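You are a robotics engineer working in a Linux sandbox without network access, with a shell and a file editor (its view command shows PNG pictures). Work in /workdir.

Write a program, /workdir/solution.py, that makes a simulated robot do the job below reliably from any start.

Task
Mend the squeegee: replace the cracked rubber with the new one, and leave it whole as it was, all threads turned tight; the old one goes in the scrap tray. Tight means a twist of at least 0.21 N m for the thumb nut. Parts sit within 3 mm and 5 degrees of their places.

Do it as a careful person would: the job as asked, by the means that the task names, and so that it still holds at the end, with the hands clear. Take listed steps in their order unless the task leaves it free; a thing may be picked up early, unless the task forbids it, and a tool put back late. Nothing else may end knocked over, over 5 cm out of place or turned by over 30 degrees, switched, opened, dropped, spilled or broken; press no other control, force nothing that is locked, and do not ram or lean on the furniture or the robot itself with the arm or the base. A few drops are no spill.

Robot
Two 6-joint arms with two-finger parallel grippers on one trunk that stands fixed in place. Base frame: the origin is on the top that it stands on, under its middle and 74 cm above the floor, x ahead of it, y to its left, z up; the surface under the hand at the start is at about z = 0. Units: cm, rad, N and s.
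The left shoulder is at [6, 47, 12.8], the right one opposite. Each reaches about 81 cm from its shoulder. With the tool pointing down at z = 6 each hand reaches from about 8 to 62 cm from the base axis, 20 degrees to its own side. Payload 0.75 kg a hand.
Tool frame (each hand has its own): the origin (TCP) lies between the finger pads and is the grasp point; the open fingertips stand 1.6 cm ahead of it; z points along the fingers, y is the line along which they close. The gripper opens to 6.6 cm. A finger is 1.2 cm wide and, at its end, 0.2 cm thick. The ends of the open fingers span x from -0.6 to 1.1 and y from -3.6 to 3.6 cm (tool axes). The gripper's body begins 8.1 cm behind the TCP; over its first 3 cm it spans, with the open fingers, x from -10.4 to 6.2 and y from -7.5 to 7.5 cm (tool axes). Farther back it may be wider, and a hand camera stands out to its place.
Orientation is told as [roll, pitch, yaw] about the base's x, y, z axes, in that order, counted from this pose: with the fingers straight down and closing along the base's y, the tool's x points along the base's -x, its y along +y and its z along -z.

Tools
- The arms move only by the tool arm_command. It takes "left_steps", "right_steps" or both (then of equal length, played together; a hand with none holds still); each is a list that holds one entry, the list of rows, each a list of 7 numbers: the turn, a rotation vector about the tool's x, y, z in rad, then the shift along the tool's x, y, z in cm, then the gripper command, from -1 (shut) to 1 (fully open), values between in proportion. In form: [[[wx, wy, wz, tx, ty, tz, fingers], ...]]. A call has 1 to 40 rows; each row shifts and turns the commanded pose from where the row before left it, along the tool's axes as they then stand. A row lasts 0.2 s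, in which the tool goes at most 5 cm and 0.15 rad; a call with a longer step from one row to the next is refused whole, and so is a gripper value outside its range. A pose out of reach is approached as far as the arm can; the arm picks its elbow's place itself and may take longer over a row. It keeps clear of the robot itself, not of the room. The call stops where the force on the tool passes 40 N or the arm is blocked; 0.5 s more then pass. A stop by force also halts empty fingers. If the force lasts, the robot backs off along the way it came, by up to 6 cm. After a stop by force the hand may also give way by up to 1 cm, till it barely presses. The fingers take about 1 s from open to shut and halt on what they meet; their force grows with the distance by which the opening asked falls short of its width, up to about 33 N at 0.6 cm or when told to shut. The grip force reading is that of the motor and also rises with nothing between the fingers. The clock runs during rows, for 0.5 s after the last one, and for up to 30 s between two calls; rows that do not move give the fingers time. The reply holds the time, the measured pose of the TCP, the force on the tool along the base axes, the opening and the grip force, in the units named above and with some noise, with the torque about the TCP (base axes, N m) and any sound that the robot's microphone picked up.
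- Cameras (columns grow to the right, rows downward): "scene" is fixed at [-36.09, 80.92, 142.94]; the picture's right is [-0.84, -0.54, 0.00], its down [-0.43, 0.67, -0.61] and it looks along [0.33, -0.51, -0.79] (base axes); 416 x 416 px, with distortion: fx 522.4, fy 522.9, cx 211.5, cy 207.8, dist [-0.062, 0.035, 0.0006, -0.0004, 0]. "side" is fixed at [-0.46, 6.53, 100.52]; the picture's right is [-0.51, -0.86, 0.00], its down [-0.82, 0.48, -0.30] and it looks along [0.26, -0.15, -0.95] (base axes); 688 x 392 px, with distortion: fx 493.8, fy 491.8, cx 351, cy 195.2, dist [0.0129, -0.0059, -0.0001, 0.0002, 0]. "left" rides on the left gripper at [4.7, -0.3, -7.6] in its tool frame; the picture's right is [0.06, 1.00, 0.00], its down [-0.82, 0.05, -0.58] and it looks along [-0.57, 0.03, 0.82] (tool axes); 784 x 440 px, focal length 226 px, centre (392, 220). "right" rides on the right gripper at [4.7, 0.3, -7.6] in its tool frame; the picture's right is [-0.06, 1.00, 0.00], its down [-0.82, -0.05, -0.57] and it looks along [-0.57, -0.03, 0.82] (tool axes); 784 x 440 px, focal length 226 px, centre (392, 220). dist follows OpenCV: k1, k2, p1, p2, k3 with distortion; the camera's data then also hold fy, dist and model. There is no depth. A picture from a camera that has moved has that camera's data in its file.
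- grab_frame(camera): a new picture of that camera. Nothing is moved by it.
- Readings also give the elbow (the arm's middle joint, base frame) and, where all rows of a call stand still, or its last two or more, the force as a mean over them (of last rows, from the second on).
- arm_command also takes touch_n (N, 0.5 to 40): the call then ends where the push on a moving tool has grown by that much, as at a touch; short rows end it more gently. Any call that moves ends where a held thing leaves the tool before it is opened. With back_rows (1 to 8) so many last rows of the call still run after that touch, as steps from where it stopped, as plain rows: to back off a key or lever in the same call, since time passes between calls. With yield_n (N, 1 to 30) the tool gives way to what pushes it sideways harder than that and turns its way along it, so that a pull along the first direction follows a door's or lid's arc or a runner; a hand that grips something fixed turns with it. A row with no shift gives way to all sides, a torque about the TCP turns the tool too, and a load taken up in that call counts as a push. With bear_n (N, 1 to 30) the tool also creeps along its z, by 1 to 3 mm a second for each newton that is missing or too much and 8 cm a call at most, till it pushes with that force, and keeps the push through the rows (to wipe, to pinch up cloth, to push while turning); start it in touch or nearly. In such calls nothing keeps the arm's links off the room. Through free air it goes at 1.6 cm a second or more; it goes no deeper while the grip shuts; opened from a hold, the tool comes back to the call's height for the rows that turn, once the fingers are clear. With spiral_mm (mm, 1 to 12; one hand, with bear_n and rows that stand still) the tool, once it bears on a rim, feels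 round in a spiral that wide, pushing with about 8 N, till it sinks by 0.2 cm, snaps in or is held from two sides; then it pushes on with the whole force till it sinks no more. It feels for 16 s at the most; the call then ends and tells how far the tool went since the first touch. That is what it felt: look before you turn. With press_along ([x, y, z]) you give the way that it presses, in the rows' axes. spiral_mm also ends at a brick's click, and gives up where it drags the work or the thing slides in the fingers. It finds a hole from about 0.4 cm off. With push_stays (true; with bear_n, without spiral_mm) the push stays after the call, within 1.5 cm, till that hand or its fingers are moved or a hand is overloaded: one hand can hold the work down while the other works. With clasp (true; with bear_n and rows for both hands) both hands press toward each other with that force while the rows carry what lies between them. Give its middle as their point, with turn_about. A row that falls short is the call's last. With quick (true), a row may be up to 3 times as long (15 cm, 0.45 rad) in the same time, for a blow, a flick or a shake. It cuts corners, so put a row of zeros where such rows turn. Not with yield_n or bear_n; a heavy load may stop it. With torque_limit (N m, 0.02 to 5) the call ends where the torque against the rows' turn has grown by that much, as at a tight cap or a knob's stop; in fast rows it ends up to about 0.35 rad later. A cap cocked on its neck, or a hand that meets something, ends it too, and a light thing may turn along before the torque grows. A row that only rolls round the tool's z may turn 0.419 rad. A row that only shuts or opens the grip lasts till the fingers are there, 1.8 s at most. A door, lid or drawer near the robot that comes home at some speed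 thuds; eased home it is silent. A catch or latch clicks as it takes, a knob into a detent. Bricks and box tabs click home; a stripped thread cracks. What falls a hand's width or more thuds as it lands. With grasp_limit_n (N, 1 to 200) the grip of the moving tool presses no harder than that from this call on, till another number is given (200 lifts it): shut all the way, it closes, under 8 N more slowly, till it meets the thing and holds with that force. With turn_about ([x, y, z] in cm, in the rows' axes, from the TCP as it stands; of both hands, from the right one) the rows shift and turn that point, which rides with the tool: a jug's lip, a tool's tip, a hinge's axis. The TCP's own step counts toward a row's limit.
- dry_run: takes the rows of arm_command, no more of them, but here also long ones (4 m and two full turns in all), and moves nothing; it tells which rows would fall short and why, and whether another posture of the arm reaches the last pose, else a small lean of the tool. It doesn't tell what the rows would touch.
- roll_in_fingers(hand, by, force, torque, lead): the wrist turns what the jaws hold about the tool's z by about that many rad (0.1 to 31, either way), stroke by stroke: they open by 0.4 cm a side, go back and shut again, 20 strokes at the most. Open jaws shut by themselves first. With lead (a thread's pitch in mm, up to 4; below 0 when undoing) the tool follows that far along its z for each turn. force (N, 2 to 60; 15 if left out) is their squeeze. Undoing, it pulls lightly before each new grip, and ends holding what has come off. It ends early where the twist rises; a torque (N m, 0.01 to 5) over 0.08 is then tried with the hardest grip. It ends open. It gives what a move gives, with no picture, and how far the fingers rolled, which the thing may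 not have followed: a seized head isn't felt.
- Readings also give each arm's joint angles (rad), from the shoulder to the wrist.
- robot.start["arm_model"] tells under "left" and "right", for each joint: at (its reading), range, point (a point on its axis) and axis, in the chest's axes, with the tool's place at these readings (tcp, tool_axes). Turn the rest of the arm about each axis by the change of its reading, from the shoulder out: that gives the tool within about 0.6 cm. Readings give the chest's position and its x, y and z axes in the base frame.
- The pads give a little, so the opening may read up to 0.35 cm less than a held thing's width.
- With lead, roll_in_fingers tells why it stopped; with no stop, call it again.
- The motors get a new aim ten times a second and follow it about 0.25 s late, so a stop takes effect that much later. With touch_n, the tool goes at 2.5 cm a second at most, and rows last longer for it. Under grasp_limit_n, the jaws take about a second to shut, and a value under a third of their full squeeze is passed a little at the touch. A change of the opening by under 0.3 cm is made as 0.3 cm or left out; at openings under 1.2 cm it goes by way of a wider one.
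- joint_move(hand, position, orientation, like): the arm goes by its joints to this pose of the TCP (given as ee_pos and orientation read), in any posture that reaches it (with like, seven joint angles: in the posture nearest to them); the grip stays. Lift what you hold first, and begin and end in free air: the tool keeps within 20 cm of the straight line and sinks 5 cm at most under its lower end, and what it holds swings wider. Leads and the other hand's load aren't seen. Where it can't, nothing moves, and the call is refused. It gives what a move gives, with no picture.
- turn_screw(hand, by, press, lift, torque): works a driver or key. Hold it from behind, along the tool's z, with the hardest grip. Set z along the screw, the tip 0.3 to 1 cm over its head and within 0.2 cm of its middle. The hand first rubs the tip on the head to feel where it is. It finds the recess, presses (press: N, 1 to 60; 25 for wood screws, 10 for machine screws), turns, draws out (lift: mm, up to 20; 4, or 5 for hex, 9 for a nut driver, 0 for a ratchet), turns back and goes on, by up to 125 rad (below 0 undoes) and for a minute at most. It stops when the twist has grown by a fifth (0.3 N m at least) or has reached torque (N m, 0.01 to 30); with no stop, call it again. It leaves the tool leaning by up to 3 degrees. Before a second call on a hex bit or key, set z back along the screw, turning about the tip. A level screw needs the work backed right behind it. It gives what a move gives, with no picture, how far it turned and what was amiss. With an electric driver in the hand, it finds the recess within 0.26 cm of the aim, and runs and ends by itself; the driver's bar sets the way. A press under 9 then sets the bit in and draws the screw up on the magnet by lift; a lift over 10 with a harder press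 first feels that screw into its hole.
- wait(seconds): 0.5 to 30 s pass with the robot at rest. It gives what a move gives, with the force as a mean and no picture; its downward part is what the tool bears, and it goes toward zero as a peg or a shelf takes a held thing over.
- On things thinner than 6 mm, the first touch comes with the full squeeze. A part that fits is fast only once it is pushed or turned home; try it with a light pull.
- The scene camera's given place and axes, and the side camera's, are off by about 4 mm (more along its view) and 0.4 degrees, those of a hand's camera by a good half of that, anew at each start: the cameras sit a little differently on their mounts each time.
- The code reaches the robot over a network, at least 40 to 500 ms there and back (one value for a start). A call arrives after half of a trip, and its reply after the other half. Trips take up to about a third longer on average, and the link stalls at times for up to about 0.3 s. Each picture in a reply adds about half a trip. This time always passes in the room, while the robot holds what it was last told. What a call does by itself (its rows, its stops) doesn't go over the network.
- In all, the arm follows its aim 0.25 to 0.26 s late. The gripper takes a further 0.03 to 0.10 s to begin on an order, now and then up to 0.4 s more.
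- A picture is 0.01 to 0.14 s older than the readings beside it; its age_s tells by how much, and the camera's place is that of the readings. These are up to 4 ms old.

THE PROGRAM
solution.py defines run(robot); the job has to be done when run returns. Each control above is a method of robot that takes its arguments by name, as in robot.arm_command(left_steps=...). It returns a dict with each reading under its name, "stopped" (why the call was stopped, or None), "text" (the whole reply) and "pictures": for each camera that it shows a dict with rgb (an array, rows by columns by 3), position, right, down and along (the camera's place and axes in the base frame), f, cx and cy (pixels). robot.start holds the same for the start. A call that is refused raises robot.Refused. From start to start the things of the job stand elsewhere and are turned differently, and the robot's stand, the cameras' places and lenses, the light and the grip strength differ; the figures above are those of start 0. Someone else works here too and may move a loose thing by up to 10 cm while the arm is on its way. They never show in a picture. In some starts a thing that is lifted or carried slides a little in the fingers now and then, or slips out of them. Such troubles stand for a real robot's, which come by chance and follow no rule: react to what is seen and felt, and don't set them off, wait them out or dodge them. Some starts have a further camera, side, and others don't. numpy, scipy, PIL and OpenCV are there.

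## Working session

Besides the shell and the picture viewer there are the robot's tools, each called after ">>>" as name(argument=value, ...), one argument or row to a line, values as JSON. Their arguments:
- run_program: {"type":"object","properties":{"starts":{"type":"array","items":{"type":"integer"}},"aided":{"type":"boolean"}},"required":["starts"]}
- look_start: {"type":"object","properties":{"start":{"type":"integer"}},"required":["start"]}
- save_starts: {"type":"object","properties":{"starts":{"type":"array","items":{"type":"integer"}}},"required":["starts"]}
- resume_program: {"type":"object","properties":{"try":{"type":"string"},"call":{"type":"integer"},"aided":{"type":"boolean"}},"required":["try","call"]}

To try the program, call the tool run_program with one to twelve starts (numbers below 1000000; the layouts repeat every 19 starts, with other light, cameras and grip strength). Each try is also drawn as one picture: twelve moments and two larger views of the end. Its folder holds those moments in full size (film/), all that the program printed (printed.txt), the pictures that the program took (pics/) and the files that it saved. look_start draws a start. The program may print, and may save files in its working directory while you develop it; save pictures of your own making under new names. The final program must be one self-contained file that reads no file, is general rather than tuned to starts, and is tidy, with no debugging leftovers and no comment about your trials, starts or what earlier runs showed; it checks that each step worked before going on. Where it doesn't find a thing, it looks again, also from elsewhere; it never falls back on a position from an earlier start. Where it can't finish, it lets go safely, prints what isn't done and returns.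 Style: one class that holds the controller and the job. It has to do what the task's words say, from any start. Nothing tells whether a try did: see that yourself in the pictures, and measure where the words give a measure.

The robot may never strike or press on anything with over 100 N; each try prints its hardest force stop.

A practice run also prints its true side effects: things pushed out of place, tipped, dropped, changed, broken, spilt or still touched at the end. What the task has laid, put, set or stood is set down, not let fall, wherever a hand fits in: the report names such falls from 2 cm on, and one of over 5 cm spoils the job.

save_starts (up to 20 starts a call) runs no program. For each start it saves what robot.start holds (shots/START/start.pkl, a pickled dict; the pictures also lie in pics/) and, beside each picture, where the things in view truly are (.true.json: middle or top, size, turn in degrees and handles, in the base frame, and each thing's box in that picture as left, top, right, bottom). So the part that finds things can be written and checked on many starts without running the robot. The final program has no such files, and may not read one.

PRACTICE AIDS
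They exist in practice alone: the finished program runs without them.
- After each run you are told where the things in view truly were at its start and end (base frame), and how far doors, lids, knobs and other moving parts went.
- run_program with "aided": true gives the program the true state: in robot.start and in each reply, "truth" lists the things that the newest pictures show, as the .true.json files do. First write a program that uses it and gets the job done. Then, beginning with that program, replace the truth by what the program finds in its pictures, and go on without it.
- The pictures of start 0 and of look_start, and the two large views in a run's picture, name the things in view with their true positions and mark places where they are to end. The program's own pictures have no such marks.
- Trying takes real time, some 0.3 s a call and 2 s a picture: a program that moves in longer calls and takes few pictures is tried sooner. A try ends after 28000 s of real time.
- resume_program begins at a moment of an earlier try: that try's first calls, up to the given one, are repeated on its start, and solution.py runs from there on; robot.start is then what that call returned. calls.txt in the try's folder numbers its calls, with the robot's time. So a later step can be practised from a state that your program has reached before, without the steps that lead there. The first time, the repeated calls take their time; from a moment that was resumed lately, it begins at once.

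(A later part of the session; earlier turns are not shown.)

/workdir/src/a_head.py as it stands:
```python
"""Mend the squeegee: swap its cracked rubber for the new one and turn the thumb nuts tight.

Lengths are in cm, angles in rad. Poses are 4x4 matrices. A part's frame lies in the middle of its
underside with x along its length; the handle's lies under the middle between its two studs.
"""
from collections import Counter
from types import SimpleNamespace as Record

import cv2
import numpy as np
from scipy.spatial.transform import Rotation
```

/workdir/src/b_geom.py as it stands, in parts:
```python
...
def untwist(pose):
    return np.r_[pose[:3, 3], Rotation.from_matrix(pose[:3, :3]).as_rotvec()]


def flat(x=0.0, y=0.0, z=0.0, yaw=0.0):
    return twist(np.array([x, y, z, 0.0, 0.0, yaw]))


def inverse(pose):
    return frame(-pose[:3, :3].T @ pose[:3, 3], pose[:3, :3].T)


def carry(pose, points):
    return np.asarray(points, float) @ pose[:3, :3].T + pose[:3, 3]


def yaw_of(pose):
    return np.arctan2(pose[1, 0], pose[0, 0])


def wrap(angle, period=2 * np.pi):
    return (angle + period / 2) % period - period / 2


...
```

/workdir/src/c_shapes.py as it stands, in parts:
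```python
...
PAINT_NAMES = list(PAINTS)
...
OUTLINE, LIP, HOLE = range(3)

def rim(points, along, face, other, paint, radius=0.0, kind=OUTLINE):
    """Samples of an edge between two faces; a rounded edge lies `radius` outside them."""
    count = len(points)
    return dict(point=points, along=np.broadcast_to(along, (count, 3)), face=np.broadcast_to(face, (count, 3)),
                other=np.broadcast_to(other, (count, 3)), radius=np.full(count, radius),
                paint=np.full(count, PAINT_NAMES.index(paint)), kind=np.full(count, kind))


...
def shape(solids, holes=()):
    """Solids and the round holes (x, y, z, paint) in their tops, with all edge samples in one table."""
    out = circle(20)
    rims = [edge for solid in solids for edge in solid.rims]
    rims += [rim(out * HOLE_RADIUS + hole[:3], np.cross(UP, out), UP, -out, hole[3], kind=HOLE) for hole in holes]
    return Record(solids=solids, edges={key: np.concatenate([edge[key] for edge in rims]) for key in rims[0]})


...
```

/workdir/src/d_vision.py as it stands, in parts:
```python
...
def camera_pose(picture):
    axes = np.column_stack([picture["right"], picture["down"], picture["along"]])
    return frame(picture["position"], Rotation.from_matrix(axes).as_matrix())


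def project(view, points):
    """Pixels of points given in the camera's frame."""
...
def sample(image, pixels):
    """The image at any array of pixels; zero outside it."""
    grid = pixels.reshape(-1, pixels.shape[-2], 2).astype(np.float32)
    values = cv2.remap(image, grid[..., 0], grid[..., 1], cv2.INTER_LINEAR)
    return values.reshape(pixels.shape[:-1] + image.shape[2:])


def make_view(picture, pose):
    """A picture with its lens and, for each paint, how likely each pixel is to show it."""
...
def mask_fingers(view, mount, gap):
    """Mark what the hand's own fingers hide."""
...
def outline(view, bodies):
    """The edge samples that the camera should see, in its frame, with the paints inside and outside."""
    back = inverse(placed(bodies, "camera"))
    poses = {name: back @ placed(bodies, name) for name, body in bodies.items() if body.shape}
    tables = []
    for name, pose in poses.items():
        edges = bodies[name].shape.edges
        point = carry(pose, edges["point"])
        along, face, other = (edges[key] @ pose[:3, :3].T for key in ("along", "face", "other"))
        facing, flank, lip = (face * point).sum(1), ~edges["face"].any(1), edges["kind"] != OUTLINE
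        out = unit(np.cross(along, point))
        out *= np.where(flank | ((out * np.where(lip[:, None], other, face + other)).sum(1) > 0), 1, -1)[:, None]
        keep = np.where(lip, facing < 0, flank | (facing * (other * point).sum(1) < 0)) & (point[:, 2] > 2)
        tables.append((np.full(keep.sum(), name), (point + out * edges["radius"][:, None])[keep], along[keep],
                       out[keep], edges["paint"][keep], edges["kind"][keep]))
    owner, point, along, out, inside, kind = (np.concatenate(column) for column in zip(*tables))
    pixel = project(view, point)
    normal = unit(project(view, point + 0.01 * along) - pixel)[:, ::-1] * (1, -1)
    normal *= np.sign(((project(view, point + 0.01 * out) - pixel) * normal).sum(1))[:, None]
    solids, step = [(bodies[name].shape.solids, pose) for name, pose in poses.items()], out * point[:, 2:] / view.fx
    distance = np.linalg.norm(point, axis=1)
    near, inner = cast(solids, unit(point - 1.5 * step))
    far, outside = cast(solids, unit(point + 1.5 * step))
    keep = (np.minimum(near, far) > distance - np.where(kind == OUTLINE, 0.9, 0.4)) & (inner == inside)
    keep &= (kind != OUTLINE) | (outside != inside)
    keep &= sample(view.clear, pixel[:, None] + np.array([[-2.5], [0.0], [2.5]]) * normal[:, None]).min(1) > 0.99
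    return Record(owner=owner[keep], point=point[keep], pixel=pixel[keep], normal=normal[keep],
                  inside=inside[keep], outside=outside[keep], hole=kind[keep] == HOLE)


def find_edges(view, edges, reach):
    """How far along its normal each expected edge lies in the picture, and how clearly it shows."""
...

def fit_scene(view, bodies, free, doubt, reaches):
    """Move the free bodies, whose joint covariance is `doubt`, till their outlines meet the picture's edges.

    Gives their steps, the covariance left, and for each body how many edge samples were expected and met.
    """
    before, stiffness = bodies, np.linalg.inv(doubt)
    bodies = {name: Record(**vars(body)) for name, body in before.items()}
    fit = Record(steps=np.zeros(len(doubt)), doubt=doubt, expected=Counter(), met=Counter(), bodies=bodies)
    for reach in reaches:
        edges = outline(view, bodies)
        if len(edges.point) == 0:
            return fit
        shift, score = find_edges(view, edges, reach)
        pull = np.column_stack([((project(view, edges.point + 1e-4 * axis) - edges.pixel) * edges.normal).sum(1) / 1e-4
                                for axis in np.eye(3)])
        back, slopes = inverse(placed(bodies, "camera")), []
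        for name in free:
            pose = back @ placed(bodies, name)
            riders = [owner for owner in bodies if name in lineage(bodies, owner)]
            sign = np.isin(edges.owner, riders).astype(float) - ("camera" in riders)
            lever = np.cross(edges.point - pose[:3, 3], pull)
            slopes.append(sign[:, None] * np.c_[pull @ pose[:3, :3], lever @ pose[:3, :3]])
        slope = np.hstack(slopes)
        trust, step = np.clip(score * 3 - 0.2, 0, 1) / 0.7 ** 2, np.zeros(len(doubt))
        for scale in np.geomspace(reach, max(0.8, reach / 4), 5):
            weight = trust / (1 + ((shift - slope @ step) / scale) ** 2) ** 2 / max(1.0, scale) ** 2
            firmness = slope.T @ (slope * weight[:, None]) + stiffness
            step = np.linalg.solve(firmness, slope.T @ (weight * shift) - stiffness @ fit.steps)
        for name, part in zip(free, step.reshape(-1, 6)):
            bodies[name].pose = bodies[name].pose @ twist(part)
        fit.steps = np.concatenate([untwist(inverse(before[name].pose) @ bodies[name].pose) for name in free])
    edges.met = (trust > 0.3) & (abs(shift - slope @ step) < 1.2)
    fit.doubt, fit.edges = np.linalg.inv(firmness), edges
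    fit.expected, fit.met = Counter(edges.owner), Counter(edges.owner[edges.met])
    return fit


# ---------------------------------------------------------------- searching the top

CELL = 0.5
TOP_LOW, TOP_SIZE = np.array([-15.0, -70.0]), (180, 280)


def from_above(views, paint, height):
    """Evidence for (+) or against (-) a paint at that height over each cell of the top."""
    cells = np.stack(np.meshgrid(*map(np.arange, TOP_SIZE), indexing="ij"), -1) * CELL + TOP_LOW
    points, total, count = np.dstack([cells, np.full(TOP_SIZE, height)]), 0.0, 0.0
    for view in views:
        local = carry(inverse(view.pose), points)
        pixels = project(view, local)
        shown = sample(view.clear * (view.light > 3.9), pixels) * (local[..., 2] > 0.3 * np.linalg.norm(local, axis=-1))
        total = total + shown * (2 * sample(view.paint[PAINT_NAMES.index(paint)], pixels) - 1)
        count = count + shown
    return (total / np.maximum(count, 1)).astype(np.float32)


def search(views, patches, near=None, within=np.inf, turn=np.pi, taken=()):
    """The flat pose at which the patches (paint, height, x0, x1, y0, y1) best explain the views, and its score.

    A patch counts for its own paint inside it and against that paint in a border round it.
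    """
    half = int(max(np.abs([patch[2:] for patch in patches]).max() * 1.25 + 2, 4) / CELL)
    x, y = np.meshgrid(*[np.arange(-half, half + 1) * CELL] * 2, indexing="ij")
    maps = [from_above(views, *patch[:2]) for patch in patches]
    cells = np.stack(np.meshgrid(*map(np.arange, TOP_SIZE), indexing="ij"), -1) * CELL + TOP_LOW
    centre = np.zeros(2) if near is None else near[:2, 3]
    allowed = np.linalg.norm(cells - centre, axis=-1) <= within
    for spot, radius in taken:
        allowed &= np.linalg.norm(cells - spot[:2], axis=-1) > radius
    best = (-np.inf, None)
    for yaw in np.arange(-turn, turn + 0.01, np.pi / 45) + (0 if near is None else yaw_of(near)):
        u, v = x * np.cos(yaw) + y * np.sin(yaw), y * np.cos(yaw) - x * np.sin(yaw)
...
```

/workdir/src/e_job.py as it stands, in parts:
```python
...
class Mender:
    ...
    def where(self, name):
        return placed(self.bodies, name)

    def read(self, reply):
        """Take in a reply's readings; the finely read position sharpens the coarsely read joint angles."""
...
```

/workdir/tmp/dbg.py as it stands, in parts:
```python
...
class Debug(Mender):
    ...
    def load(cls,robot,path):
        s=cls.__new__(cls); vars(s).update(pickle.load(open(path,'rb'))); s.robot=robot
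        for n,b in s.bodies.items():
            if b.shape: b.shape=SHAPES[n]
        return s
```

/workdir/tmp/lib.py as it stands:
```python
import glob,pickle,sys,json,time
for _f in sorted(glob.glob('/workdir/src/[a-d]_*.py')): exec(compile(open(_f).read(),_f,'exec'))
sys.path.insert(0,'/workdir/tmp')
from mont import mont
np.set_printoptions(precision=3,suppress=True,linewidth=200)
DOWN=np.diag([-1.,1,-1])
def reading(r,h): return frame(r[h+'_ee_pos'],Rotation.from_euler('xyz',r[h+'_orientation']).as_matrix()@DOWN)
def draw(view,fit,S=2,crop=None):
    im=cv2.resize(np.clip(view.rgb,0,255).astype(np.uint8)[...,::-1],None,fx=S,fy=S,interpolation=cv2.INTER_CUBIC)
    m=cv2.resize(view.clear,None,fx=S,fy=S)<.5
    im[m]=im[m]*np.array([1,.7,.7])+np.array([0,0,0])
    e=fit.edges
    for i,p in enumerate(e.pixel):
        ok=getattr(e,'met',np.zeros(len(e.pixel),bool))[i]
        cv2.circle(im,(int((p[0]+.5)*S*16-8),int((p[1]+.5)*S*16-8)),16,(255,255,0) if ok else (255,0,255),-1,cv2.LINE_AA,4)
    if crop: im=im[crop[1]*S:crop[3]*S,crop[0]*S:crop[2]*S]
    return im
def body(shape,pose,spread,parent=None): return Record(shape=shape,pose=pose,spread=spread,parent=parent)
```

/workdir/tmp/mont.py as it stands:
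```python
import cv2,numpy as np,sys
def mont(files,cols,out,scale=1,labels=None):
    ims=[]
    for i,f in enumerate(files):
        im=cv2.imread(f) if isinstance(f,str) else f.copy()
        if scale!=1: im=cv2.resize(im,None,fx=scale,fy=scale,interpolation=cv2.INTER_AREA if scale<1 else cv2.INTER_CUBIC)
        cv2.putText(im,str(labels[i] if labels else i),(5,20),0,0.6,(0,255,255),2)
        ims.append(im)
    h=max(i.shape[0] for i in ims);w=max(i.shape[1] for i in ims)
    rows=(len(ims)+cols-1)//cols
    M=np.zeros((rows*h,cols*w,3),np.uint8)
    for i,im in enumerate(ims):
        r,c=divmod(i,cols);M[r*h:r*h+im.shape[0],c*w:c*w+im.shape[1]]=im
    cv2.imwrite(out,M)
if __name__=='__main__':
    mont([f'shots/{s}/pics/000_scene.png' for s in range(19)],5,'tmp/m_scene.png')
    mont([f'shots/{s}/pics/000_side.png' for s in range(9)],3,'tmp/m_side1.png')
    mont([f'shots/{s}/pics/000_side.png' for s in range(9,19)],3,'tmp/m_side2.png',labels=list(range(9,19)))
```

```bash
cd /workdir; cp -r src tmp/src_v1; python - <<'E'
import re
p='src/c_shapes.py'; t=open(p).read()
t=t.replace('''def rim(points, along, face, other, paint, radius=0.0, kind=OUTLINE):''','''def rim(points, along, face, other, paint, radius=0.0, kind=OUTLINE):''')
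t=t.replace('''                paint=np.full(count, PAINT_NAMES.index(paint)), kind=np.full(count, kind))''',
'''                paint=np.full(count, PAINT_NAMES.index(paint)), kind=np.full(count, kind),
                lengthwise=np.full(count, np.array_equal(along, (1, 0, 0))))''')
open(p,'w').write(t)

p='src/d_vision.py'; t=open(p).read()
t=t.replace('''                       out[keep], edges["paint"][keep], edges["kind"][keep]))
    owner, point, along, out, inside, kind = (np.concatenate(column) for column in zip(*tables))''',
'''                       out[keep], edges["paint"][keep], edges["kind"][keep], edges["lengthwise"][keep]))
    owner, point, along, out, inside, kind, lengthwise = (np.concatenate(column) for column in zip(*tables))''')
t=t.replace('''inside=inside[keep], outside=outside[keep], hole=kind[keep] == HOLE)''','''inside=inside[keep], outside=outside[keep], hole=kind[keep] == HOLE, lengthwise=lengthwise[keep])''')
i=t.index('def fit_scene'); j=t.index('        shift, score = find_edges(view, edges, reach)')
t=t[:i]+'''def fit_scene(view, bodies, free, doubt, guesses):
    """Move the free bodies, whose joint covariance is `doubt`, till their outlines meet the picture's edges.

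    Some may start from a guess. Gives the bodies, their steps, the covariance left and the edge samples.
    """
    before, stiffness = bodies, np.linalg.inv(doubt)
    bodies = {name: Record(**{**vars(body), "pose": guesses.get(name, body.pose)}) for name, body in before.items()}

    def steps():
        return np.concatenate([untwist(inverse(before[name].pose) @ bodies[name].pose) for name in free])

    for reach in (16, 12, 8, 5, 3, 2, 2)[0 if guesses else 1:]:
        edges = outline(view, bodies)
        if len(edges.point) == 0:
            return None
'''+t[j:]
t=t.replace("stiffness @ fit.steps)","stiffness @ steps())")
i=t.index("        fit.steps = np.concatenate([untwist"); j=t.index('# ---------------------------------------------------------------- searching the top')
t=t[:i]+'''    edges.met = (trust > 0.3) & (abs(shift - slope @ step) < 1.2)
    return Record(bodies=bodies, steps=steps(), doubt=np.linalg.inv(firmness), edges=edges)


def agreement(fit, name):
    """The share of a part's expected edges that were met: the lesser of those along it and those across it."""
    if fit is None:
        return 0.0
    own = fit.edges.owner == name
    groups = [fit.edges.met[own & (fit.edges.lengthwise == way)] for way in (True, False)]
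    return min([group.mean() for group in groups if len(group) >= 10], default=0.0)


# ---------------------------------------------------------------- searching the top

CELL = 0.5
CELLS = np.stack(np.meshgrid(np.arange(-15, 80, CELL), np.arange(-75, 75, CELL), indexing="ij"), -1)


def from_above(view, paint, height, cells):
    """Evidence for (+) or against (-) a paint at that height over each of these cells of the top."""
    local = carry(inverse(view.pose), np.dstack([cells, np.full(cells.shape[:2], height)]))
    pixels = project(view, local)
    shown = sample(view.clear * (view.light > 3.5), pixels) * (local[..., 2] > 0.3 * np.linalg.norm(local, axis=-1))
    return (shown * (2 * sample(view.paint[PAINT_NAMES.index(paint)], pixels) - 1)).astype(np.float32)


def search(view, patches, allowed, period=2 * np.pi):
    """The flat pose, in an allowed cell, at which the patches (paint, height, x0, x1, y0, y1) best explain the view.

    Also gives its score, 1 at best. A patch counts for its paint inside it and against that paint round it.
    """
    half = int((np.abs([patch[2:] for patch in patches]).max() * 1.35 + 2) / CELL)
    x, y = np.meshgrid(*[np.arange(-half, half + 1) * CELL] * 2, indexing="ij")
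    window = tuple(slice(max(used.min() - half, 0), used.max() + half + 1) for used in np.nonzero(allowed))
    cells, allowed = CELLS[window], allowed[window]
    maps = [from_above(view, *patch[:2], cells) for patch in patches]
    best = (None, -np.inf)
    for yaw in np.arange(0, period, np.pi / 45):
        u, v = x * np.cos(yaw) + y * np.sin(yaw), y * np.cos(yaw) - x * np.sin(yaw)
        score, area = 0.0, 0.0
        for evidence, (_, _, x0, x1, y0, y1) in zip(maps, patches):
            outside = np.maximum(np.maximum(x0 - u, u - x1), np.maximum(y0 - v, v - y1))
            inner = np.clip(0.5 - outside / CELL, 0, 1).astype(np.float32)
            border = ((outside > 0.6) & (outside < 2.0)).astype(np.float32)
            score = (score + cv2.filter2D(np.where(evidence > 0, evidence, 0.5 * evidence), -1, inner)
                     - cv2.filter2D(np.maximum(evidence, 0), -1, border))
            area += inner.sum()
        score = np.where(allowed, score / area, -np.inf)
        cell = np.unravel_index(score.argmax(), score.shape)
        if score[cell] > best[1]:
            best = (flat(*cells[cell], yaw=yaw), score[cell])
    return best


def box_distance(points, box):
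    """How far points lie outside the box (x0, x1, y0, y1), seen from above."""
    outside = np.maximum(np.subtract(box[::2], points[..., :2]), points[..., :2] - box[1::2])
    return np.linalg.norm(np.maximum(outside, 0), axis=-1)
'''
open(p,'w').write(t)
p='src/a_head.py'; t=open(p).read()
t=t.replace('from collections import Counter\n','')
open(p,'w').write(t)
E
cat > tmp/t10.py <<'E'
exec(open('/workdir/tmp/lib.py').read())
P={'clamp strip':([("red", 1.8, -9, 9, -4.15, -1.25), ("brown", 2.2, -9, 9, 1.25, 8.0)],2*np.pi),'new rubber':([('green',0.7,-9,9,-2.75,2.75)],np.pi),'scrap':([('blue',1.5,-11.5,11.5,-6,6)],np.pi)}
allowed=(CELLS[...,0]>0)&(CELLS[...,0]<70)&(abs(CELLS[...,1])<60)
for s in range(19):
    d=pickle.load(open(f'shots/{s}/start.pkl','rb')); T={}
    for f in glob.glob(f'shots/{s}/pics/*.true.json'):
        for t in json.load(open(f))['things']: T[t['name']]=t
    out=f'{s:2d}'
    for c in ('scene','side','left','right'):
        pic=d['pictures'][c]; v=make_view(pic,camera_pose(pic))
        if c in('left','right'): mask_fingers(v,inverse(reading(d,c))@v.pose,6.6)
        out+=' |'
        for n,(pa,per) in P.items():
            t0=time.time(); pose,sc=search(v,pa,allowed,per); t=T[n]
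            e=np.linalg.norm(pose[:2,3]-t.get('centre',t.get('top'))[:2]); a=np.degrees(wrap(yaw_of(pose)-np.radians(t['yaw']),per))
            out+=f' {sc:.2f}/{e:4.1f}/{abs(a):3.0f}'
    print(out,round(time.time()-t0,2))
E
python tmp/t10.py
```

```text
 0 | 0.76/ 0.6/  0 0.94/ 0.8/  1 0.13/ 7.6/ 27 | 0.80/ 0.8/  0 0.96/ 0.2/  1 0.86/ 0.4/  3 | 0.49/ 0.9/  0 0.19/ 7.9/ 87 0.93/ 1.0/  1 | 0.71/ 3.2/  4 0.96/ 2.7/  3 0.92/ 4.4/  3 0.23
 1 | 0.70/ 2.5/  1 0.95/ 2.1/  1 0.96/ 2.8/  0 | 0.75/ 0.4/  1 0.97/ 0.6/  1 0.95/ 0.4/  0 | 0.11/49.1/ 27 0.00/ 8.4/ 31 0.48/ 0.6/  0 | 0.43/ 2.4/  1 0.92/ 2.5/  1 0.29/ 4.0/  0 0.22
 2 | 0.63/ 0.8/  0 0.43/ 0.2/  3 0.89/ 1.4/  2 | 0.54/ 0.2/  0 0.97/ 0.6/  1 0.03/ 0.9/  6 | 0.61/ 0.3/  0 0.12/41.3/ 87 0.64/ 0.6/  2 | 0.49/ 1.6/  4 0.84/ 0.3/  3 0.48/ 2.8/  2 0.29
 3 | 0.80/ 0.3/  1 0.97/ 0.3/  0 0.96/ 0.1/  1 | 0.80/ 0.6/  1 0.97/ 0.5/  0 0.97/ 0.6/  1 | 0.01/33.7/  3 0.02/11.0/  8 0.00/52.2/ 53 | 0.08/60.2/ 29 0.95/ 1.3/  0 0.04/ 2.8/  7 0.23
 4 | 0.64/ 0.5/  1 0.48/ 0.6/  1 0.94/ 0.6/  2 | 0.78/ 0.1/  1 0.97/ 0.3/  1 0.53/ 3.4/  2 | 0.61/ 0.6/  1 0.18/ 0.9/  1 0.95/ 1.0/  2 | 0.68/ 0.8/  3 0.81/ 1.5/  3 0.36/ 1.0/  2 0.23
 5 | 0.75/ 0.4/  2 0.66/ 2.7/  3 0.94/ 0.6/  3 | 0.78/ 0.8/  2 0.97/ 0.8/  1 0.96/ 0.5/  1 | 0.04/54.8/142 0.07/44.1/ 77 0.00/44.3/ 29 | 0.00/62.8/ 14 0.86/ 0.6/  5 0.02/ 3.8/ 25 0.28
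 6 | 0.73/ 0.2/  2 0.96/ 0.8/  2 0.95/ 0.6/  1 | 0.79/ 0.5/  2 0.96/ 0.6/  2 0.97/ 0.7/  1 | 0.14/64.8/118 0.04/53.1/ 10 0.00/59.4/ 23 | 0.05/ 4.1/  6 0.02/40.9/ 18 0.00/40.6/ 61 0.23
 7 | 0.75/ 1.4/  1 0.97/ 1.8/  1 0.95/ 0.5/  0 | 0.75/ 0.4/  1 0.96/ 0.7/  1 0.75/ 0.1/  0 | 0.32/45.8/163 0.04/36.9/ 17 0.35/ 1.1/  0 | 0.16/34.4/ 13 0.87/51.5/ 89 0.02/ 7.2/ 80 0.22
 8 | 0.83/ 1.1/  1 0.47/ 2.1/  8 0.97/ 0.3/  0 | 0.78/ 0.4/  1 0.97/ 0.5/  0 0.97/ 0.4/  0 | 0.03/37.2/129 0.92/ 2.9/  4 0.41/ 1.4/  4 | 0.39/ 1.3/  3 0.73/ 2.5/  0 0.41/ 3.7/  4 0.31
 9 | 0.80/ 0.5/  2 0.74/ 1.7/  1 0.95/ 0.7/  1 | 0.81/ 0.8/  2 0.98/ 0.5/  1 0.87/ 0.3/  1 | 0.25/44.3/ 14 0.63/ 1.8/  1 0.78/ 1.7/  1 | 0.20/ 2.0/  2 0.68/ 1.8/  1 0.42/ 3.5/  7 0.22
10 | 0.64/ 0.8/  2 0.96/ 1.0/  0 0.97/ 0.6/  0 | 0.66/ 0.5/  2 0.98/ 0.4/  0 0.91/ 0.4/  0 | 0.00/32.2/ 86 0.00/36.0/ 40 0.49/ 2.8/  4 | 0.49/ 1.4/  6 0.96/ 1.9/  4 0.92/ 4.7/  4 0.22
11 | 0.81/ 0.4/  1 0.87/ 1.0/  1 0.92/ 0.4/  0 | 0.79/ 0.4/  1 0.97/ 0.2/  1 0.97/ 0.4/  0 | 0.15/43.7/163 0.01/11.7/ 13 0.58/ 2.0/  4 | 0.25/38.0/ 29 0.38/ 2.2/  5 0.31/ 3.8/  0 0.23
12 | 0.59/ 1.3/  1 0.92/ 1.5/  2 0.92/ 1.0/  2 | 0.81/ 0.7/  1 0.96/ 0.1/  2 0.97/ 0.3/  2 | 0.00/15.6/169 0.00/33.4/ 82 0.40/ 1.7/  2 | 0.64/ 1.8/  3 0.09/34.1/ 10 0.00/42.1/ 42 0.22
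13 | 0.80/ 2.0/  1 0.94/ 1.2/  2 0.96/ 0.7/  2 | 0.79/ 0.7/  1 0.96/ 0.1/  2 0.97/ 0.4/  2 | 0.00/29.1/113 0.00/31.4/ 82 0.00/52.5/ 70 | 0.05/40.7/175 0.49/40.4/ 22 0.00/51.3/ 62 0.23
14 | 0.79/ 0.2/  0 0.90/ 1.0/  0 0.72/ 1.6/  1 | 0.82/ 0.2/  0 0.98/ 0.3/  0 0.97/ 0.2/  1 | 0.01/56.9/108 0.01/36.2/ 20 0.95/ 1.5/  1 | 0.31/51.0/  4 0.95/ 1.0/  0 0.68/ 4.1/  3 0.23
15 | 0.65/ 0.7/  4 0.96/ 0.3/  1 0.16/ 7.6/ 86 | 0.79/ 0.6/  0 0.50/ 4.3/  1 0.96/ 0.8/  2 | 0.10/ 4.5/ 84 0.07/18.9/ 81 0.03/ 1.9/  2 | 0.31/ 1.5/  0 0.55/ 1.3/  3 0.01/ 6.6/  2 0.22
16 | 0.60/ 0.7/  2 0.97/ 0.6/  1 0.96/ 1.0/  1 | 0.78/ 0.4/  2 0.27/ 2.3/  1 0.96/ 0.0/  1 | 0.56/ 2.8/  2 0.22/ 5.6/  1 0.66/ 1.8/  1 | 0.71/ 2.0/  2 0.93/ 0.7/  3 0.34/ 3.4/  3 0.22
17 | 0.69/ 0.8/  2 0.89/ 1.2/  2 0.90/ 0.6/  2 | 0.78/ 0.6/  2 0.97/ 0.8/  2 0.96/ 0.8/  2 | 0.00/18.6/ 66 0.01/33.9/ 70 0.01/ 5.5/ 86 | 0.15/ 0.9/  6 0.47/ 0.1/  2 0.01/ 2.0/  2 0.23
18 | 0.71/ 1.0/  2 0.47/ 4.2/  5 0.92/ 1.1/  5 | 0.80/ 0.4/  2 0.88/ 0.6/  1 0.49/ 0.8/  3 | 0.35/61.7/110 0.95/ 0.5/  1 0.00/64.1/ 63 | 0.52/ 1.3/  2 0.97/ 1.0/  1 0.01/ 7.5/ 83 0.23
```

```bash
cd /workdir && ls && ls src tmp && wc -l src/*.py && cat src/a_head.py src/b_geom.py src/c_shapes.py
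```

```text
pics
runs
shots
solution.py
src
start0
tmp
src:
a_head.py
b_geom.py
c_shapes.py
d_vision.py
e_job.py

tmp:
a.py
base.py
dbg.py
fing.pkl
fingfit.py
leaf.png
lib.py
lst.py
m1.png
m2.png
m_scene.png
m_side1.png
m_side2.png
mk.sh
mont.py
poses.pkl
refit.py
src_v1
t1.py
t10.py
t2.py
t3.py
t4.py
t5.py
t6.py
t7.py
t8.py
t9.py
tq.py
viz.py
x1.py
x2.py
x3.py
x4.py
x5.py
x6.py
x7.py
x8.py
x9.py
   11 src/a_head.py
   79 src/b_geom.py
   99 src/c_shapes.py
  279 src/d_vision.py
  212 src/e_job.py
  680 total
"""Mend the squeegee: swap its cracked rubber for the new one and turn the thumb nuts tight.

Lengths are in cm, angles in rad. Poses are 4x4 matrices. A part's frame lies in the middle of its
underside with x along its length; the handle's lies under the middle between its two studs.
"""
from types import SimpleNamespace as Record

import cv2
import numpy as np
from scipy.spatial.transform import Rotation


# ---------------------------------------------------------------- poses

def frame(position=(0.0, 0.0, 0.0), rotation=np.eye(3)):
    pose = np.eye(4)
    pose[:3, :3], pose[:3, 3] = rotation, position
    return pose


def twist(step):
    """The pose for a shift (first three numbers) and a rotation vector (last three)."""
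    return frame(step[:3], Rotation.from_rotvec(step[3:]).as_matrix())


def untwist(pose):
    return np.r_[pose[:3, 3], Rotation.from_matrix(pose[:3, :3]).as_rotvec()]


def flat(x=0.0, y=0.0, z=0.0, yaw=0.0):
    return twist(np.array([x, y, z, 0.0, 0.0, yaw]))


def inverse(pose):
    return frame(-pose[:3, :3].T @ pose[:3, 3], pose[:3, :3].T)


def carry(pose, points):
    return np.asarray(points, float) @ pose[:3, :3].T + pose[:3, 3]


def yaw_of(pose):
    return np.arctan2(pose[1, 0], pose[0, 0])


def wrap(angle, period=2 * np.pi):
    return (angle + period / 2) % period - period / 2


def unit(vectors):
    return vectors / (np.linalg.norm(vectors, axis=-1, keepdims=True) + 1e-12)


# ---------------------------------------------------------------- the arm's chain

JOINTS = [0, 1, 3, 4, 5, 6]
POINTING_DOWN = np.diag([-1.0, 1.0, -1.0])


def make_chain(model, chest):
    return Record(at=np.array(model["at"])[JOINTS], range=np.array(model["range"])[JOINTS],
                  points=carry(chest, model["point"])[JOINTS],
                  axes=unit(np.array(model["axis"])[JOINTS] @ chest[:3, :3].T),
                  tool=chest @ frame(model["tcp"], Rotation.from_matrix(np.array(model["tool_axes"]).T).as_matrix()))


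def forward(chain, angles):
    """The tool's pose at these joint angles, and how each joint shifts and turns it along its own axes."""
    pose, points, axes = np.eye(4), [], []
    turns = Rotation.from_rotvec(chain.axes * (angles - chain.at)[:, None]).as_matrix()
    for point, axis, turn in zip(chain.points, chain.axes, turns):
        points.append(carry(pose, point))
        axes.append(pose[:3, :3] @ axis)
        pose = pose @ frame(point - turn @ point, turn)
    pose = pose @ chain.tool
    return pose, np.c_[np.cross(axes, pose[:3, 3] - points) @ pose[:3, :3], np.array(axes) @ pose[:3, :3]].T


def solve(chain, pose, angles):
    """Joint angles for a tool pose, starting from the given ones, and how far they fall short."""
    weight = np.array([1, 1, 1, 20, 20, 20.0])
    for _ in range(30):
        reached, slope = forward(chain, angles)
        miss, slope = untwist(inverse(reached) @ pose) * weight, slope * weight[:, None]
        if np.linalg.norm(miss) < 1e-3:
            break
        step = np.linalg.solve(slope.T @ slope + 0.5 * np.eye(6), slope.T @ miss)
        angles = angles + step / max(1.0, abs(step).max() / 0.4)
    return angles, np.linalg.norm(miss)


# ---------------------------------------------------------------- shapes of the parts

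LENGTH = 18.0
STUD_X, STUD_RADIUS, STUD_TOP = 5.0, 0.3, 4.32
PLATE_TOP, PLATE_FRONT, RIDGE_FRONT, RIDGE_BACK, RIDGE_TOP, RIDGE_ROUND = 0.9, -1.55, 3.5, 8.05, 2.4, 0.45
RUBBER_WIDTH, RUBBER_THICK, RUBBER_HOLE_Y = 5.5, 0.9, 1.39
STRIP_WIDTH, STRIP_THICK = 2.5, 0.8
NUT_RADIUS, NUT_HEIGHT = 1.385, 1.5
HOLE_RADIUS = 0.38
TRAY_LENGTH, TRAY_WIDTH, TRAY_HEIGHT, TRAY_FLOOR = 23.0, 12.0, 2.5, 0.4
UP = np.array([0.0, 0.0, 1.0])

# Paints as stretches (from, to, width) in the plane of log(R/G) and log(B/G).
PAINTS = {
    "grey": ((0.02, -0.03), (-0.05, 0.04), 0.07),
    "green": ((-0.38, -0.22), (-1.40, -0.62), 0.12),
    "red": ((0.48, 0.00), (0.95, -0.25), 0.09),
    "brown": ((0.22, -0.17), (0.48, -0.45), 0.09),
    "brass": ((0.15, -0.62), (0.25, -1.30), 0.12),
    "blue": ((-0.16, 0.33), (-0.55, 0.68), 0.10),
}
PAINT_NAMES = list(PAINTS)


# An edge shows where it is an outline. Bright metal mirrors what is round it in its flanks, so of that
# only the lip of the top face counts, as of a hole.
OUTLINE, LIP, HOLE = range(3)


def rim(points, along, face, other, paint, radius=0.0, kind=OUTLINE):
    """Samples of an edge between two faces; a rounded edge lies `radius` outside them."""
    count = len(points)
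    return dict(point=points, along=np.broadcast_to(along, (count, 3)), face=np.broadcast_to(face, (count, 3)),
                other=np.broadcast_to(other, (count, 3)), radius=np.full(count, radius),
                paint=np.full(count, PAINT_NAMES.index(paint)), kind=np.full(count, kind),
                lengthwise=np.full(count, np.array_equal(along, (1, 0, 0))))


def block(low, high, paint, radius=0.0, kind=OUTLINE):
    """A box with its edges."""
    low, high, axes = np.array(low, float), np.array(high, float), np.eye(3)
    ends, rims = (low + radius, high - radius), []
    for a, b, c in ((0, 2, 1), (1, 2, 0), (2, 0, 1))[:3 if kind == OUTLINE else 2]:
        span = ends[1][a] - ends[0][a]
        steps = np.linspace(0.15, span - 0.15, max(2, int(span / 0.3)))
        for i in (0, 1):
            for j in (0, 1):
                corner = axes[a] * ends[0][a] + axes[b] * ends[i][b] + axes[c] * ends[j][c]
                rims.append(rim(corner + steps[:, None] * axes[a], axes[a],
                                axes[b] * (2 * i - 1), axes[c] * (2 * j - 1), paint, radius, kind))
    shave = radius * 0.3
    return Record(normals=np.r_[axes, -axes], offsets=np.r_[high, -low] - shave, paint=paint, rims=rims)


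def circle(count):
    angles = np.arange(count) * 2 * np.pi / count
    return np.c_[np.cos(angles), np.sin(angles), np.zeros(count)]


def peg(x, y, radius, bottom, top, paint, count):
    """An upright metal cylinder with the lip of its top and its two flanks."""
    out, sides = circle(count), circle(12)
    axis = np.c_[np.full(6, x), np.full(6, y), np.linspace(bottom + 0.2, top - 0.15, 6)]
    rims = [rim(out * radius + (x, y, top), np.cross(UP, out), UP, out, paint, kind=LIP),
            rim(axis, UP, np.zeros(3), np.zeros(3), paint, radius),
            rim(axis, -UP, np.zeros(3), np.zeros(3), paint, radius)]
    return Record(normals=np.r_[sides, [UP, -UP]], paint=paint, rims=rims,
                  offsets=np.r_[sides @ (x, y, 0.0) + radius, top, -bottom])


def shape(solids, holes=()):
    """Solids and the round holes (x, y, z, paint) in their tops, with all edge samples in one table."""
    out = circle(20)
    rims = [edge for solid in solids for edge in solid.rims]
    rims += [rim(out * HOLE_RADIUS + hole[:3], np.cross(UP, out), UP, -out, hole[3], kind=HOLE) for hole in holes]
    return Record(solids=solids, edges={key: np.concatenate([edge[key] for edge in rims]) for key in rims[0]})


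def bar(width, thick, hole_y, paint, kind=OUTLINE):
    return shape([block((-LENGTH / 2, -width / 2, 0), (LENGTH / 2, width / 2, thick), paint, kind=kind)],
                 [(x, hole_y, thick, paint) for x in (-STUD_X, STUD_X)])


def make_shapes():
    nut = shape([peg(0, 0, NUT_RADIUS, 0, NUT_HEIGHT, "brass", 48)], [(0, 0, NUT_HEIGHT, "brass")])
    return {
        "handle": shape([block((-LENGTH / 2, PLATE_FRONT, 0), (LENGTH / 2, RIDGE_BACK - 0.3, PLATE_TOP), "brown"),
                         block((-LENGTH / 2, RIDGE_FRONT, 0), (LENGTH / 2, RIDGE_BACK, RIDGE_TOP), "brown", RIDGE_ROUND)]
                        + [peg(x, 0, STUD_RADIUS, PLATE_TOP, STUD_TOP, "grey", 16) for x in (-STUD_X, STUD_X)]),
        "old": bar(RUBBER_WIDTH, RUBBER_THICK, RUBBER_HOLE_Y, "red"),
        "new": bar(RUBBER_WIDTH, RUBBER_THICK, RUBBER_HOLE_Y, "green"),
        "strip": bar(STRIP_WIDTH, STRIP_THICK, 0.0, "grey", LIP),
        "nut0": nut,
        "nut1": nut,
        "tray": shape([block((-TRAY_LENGTH / 2, -TRAY_WIDTH / 2, 0), (TRAY_LENGTH / 2, TRAY_WIDTH / 2, TRAY_HEIGHT),
                             "blue", 0.2)]),
    }
```

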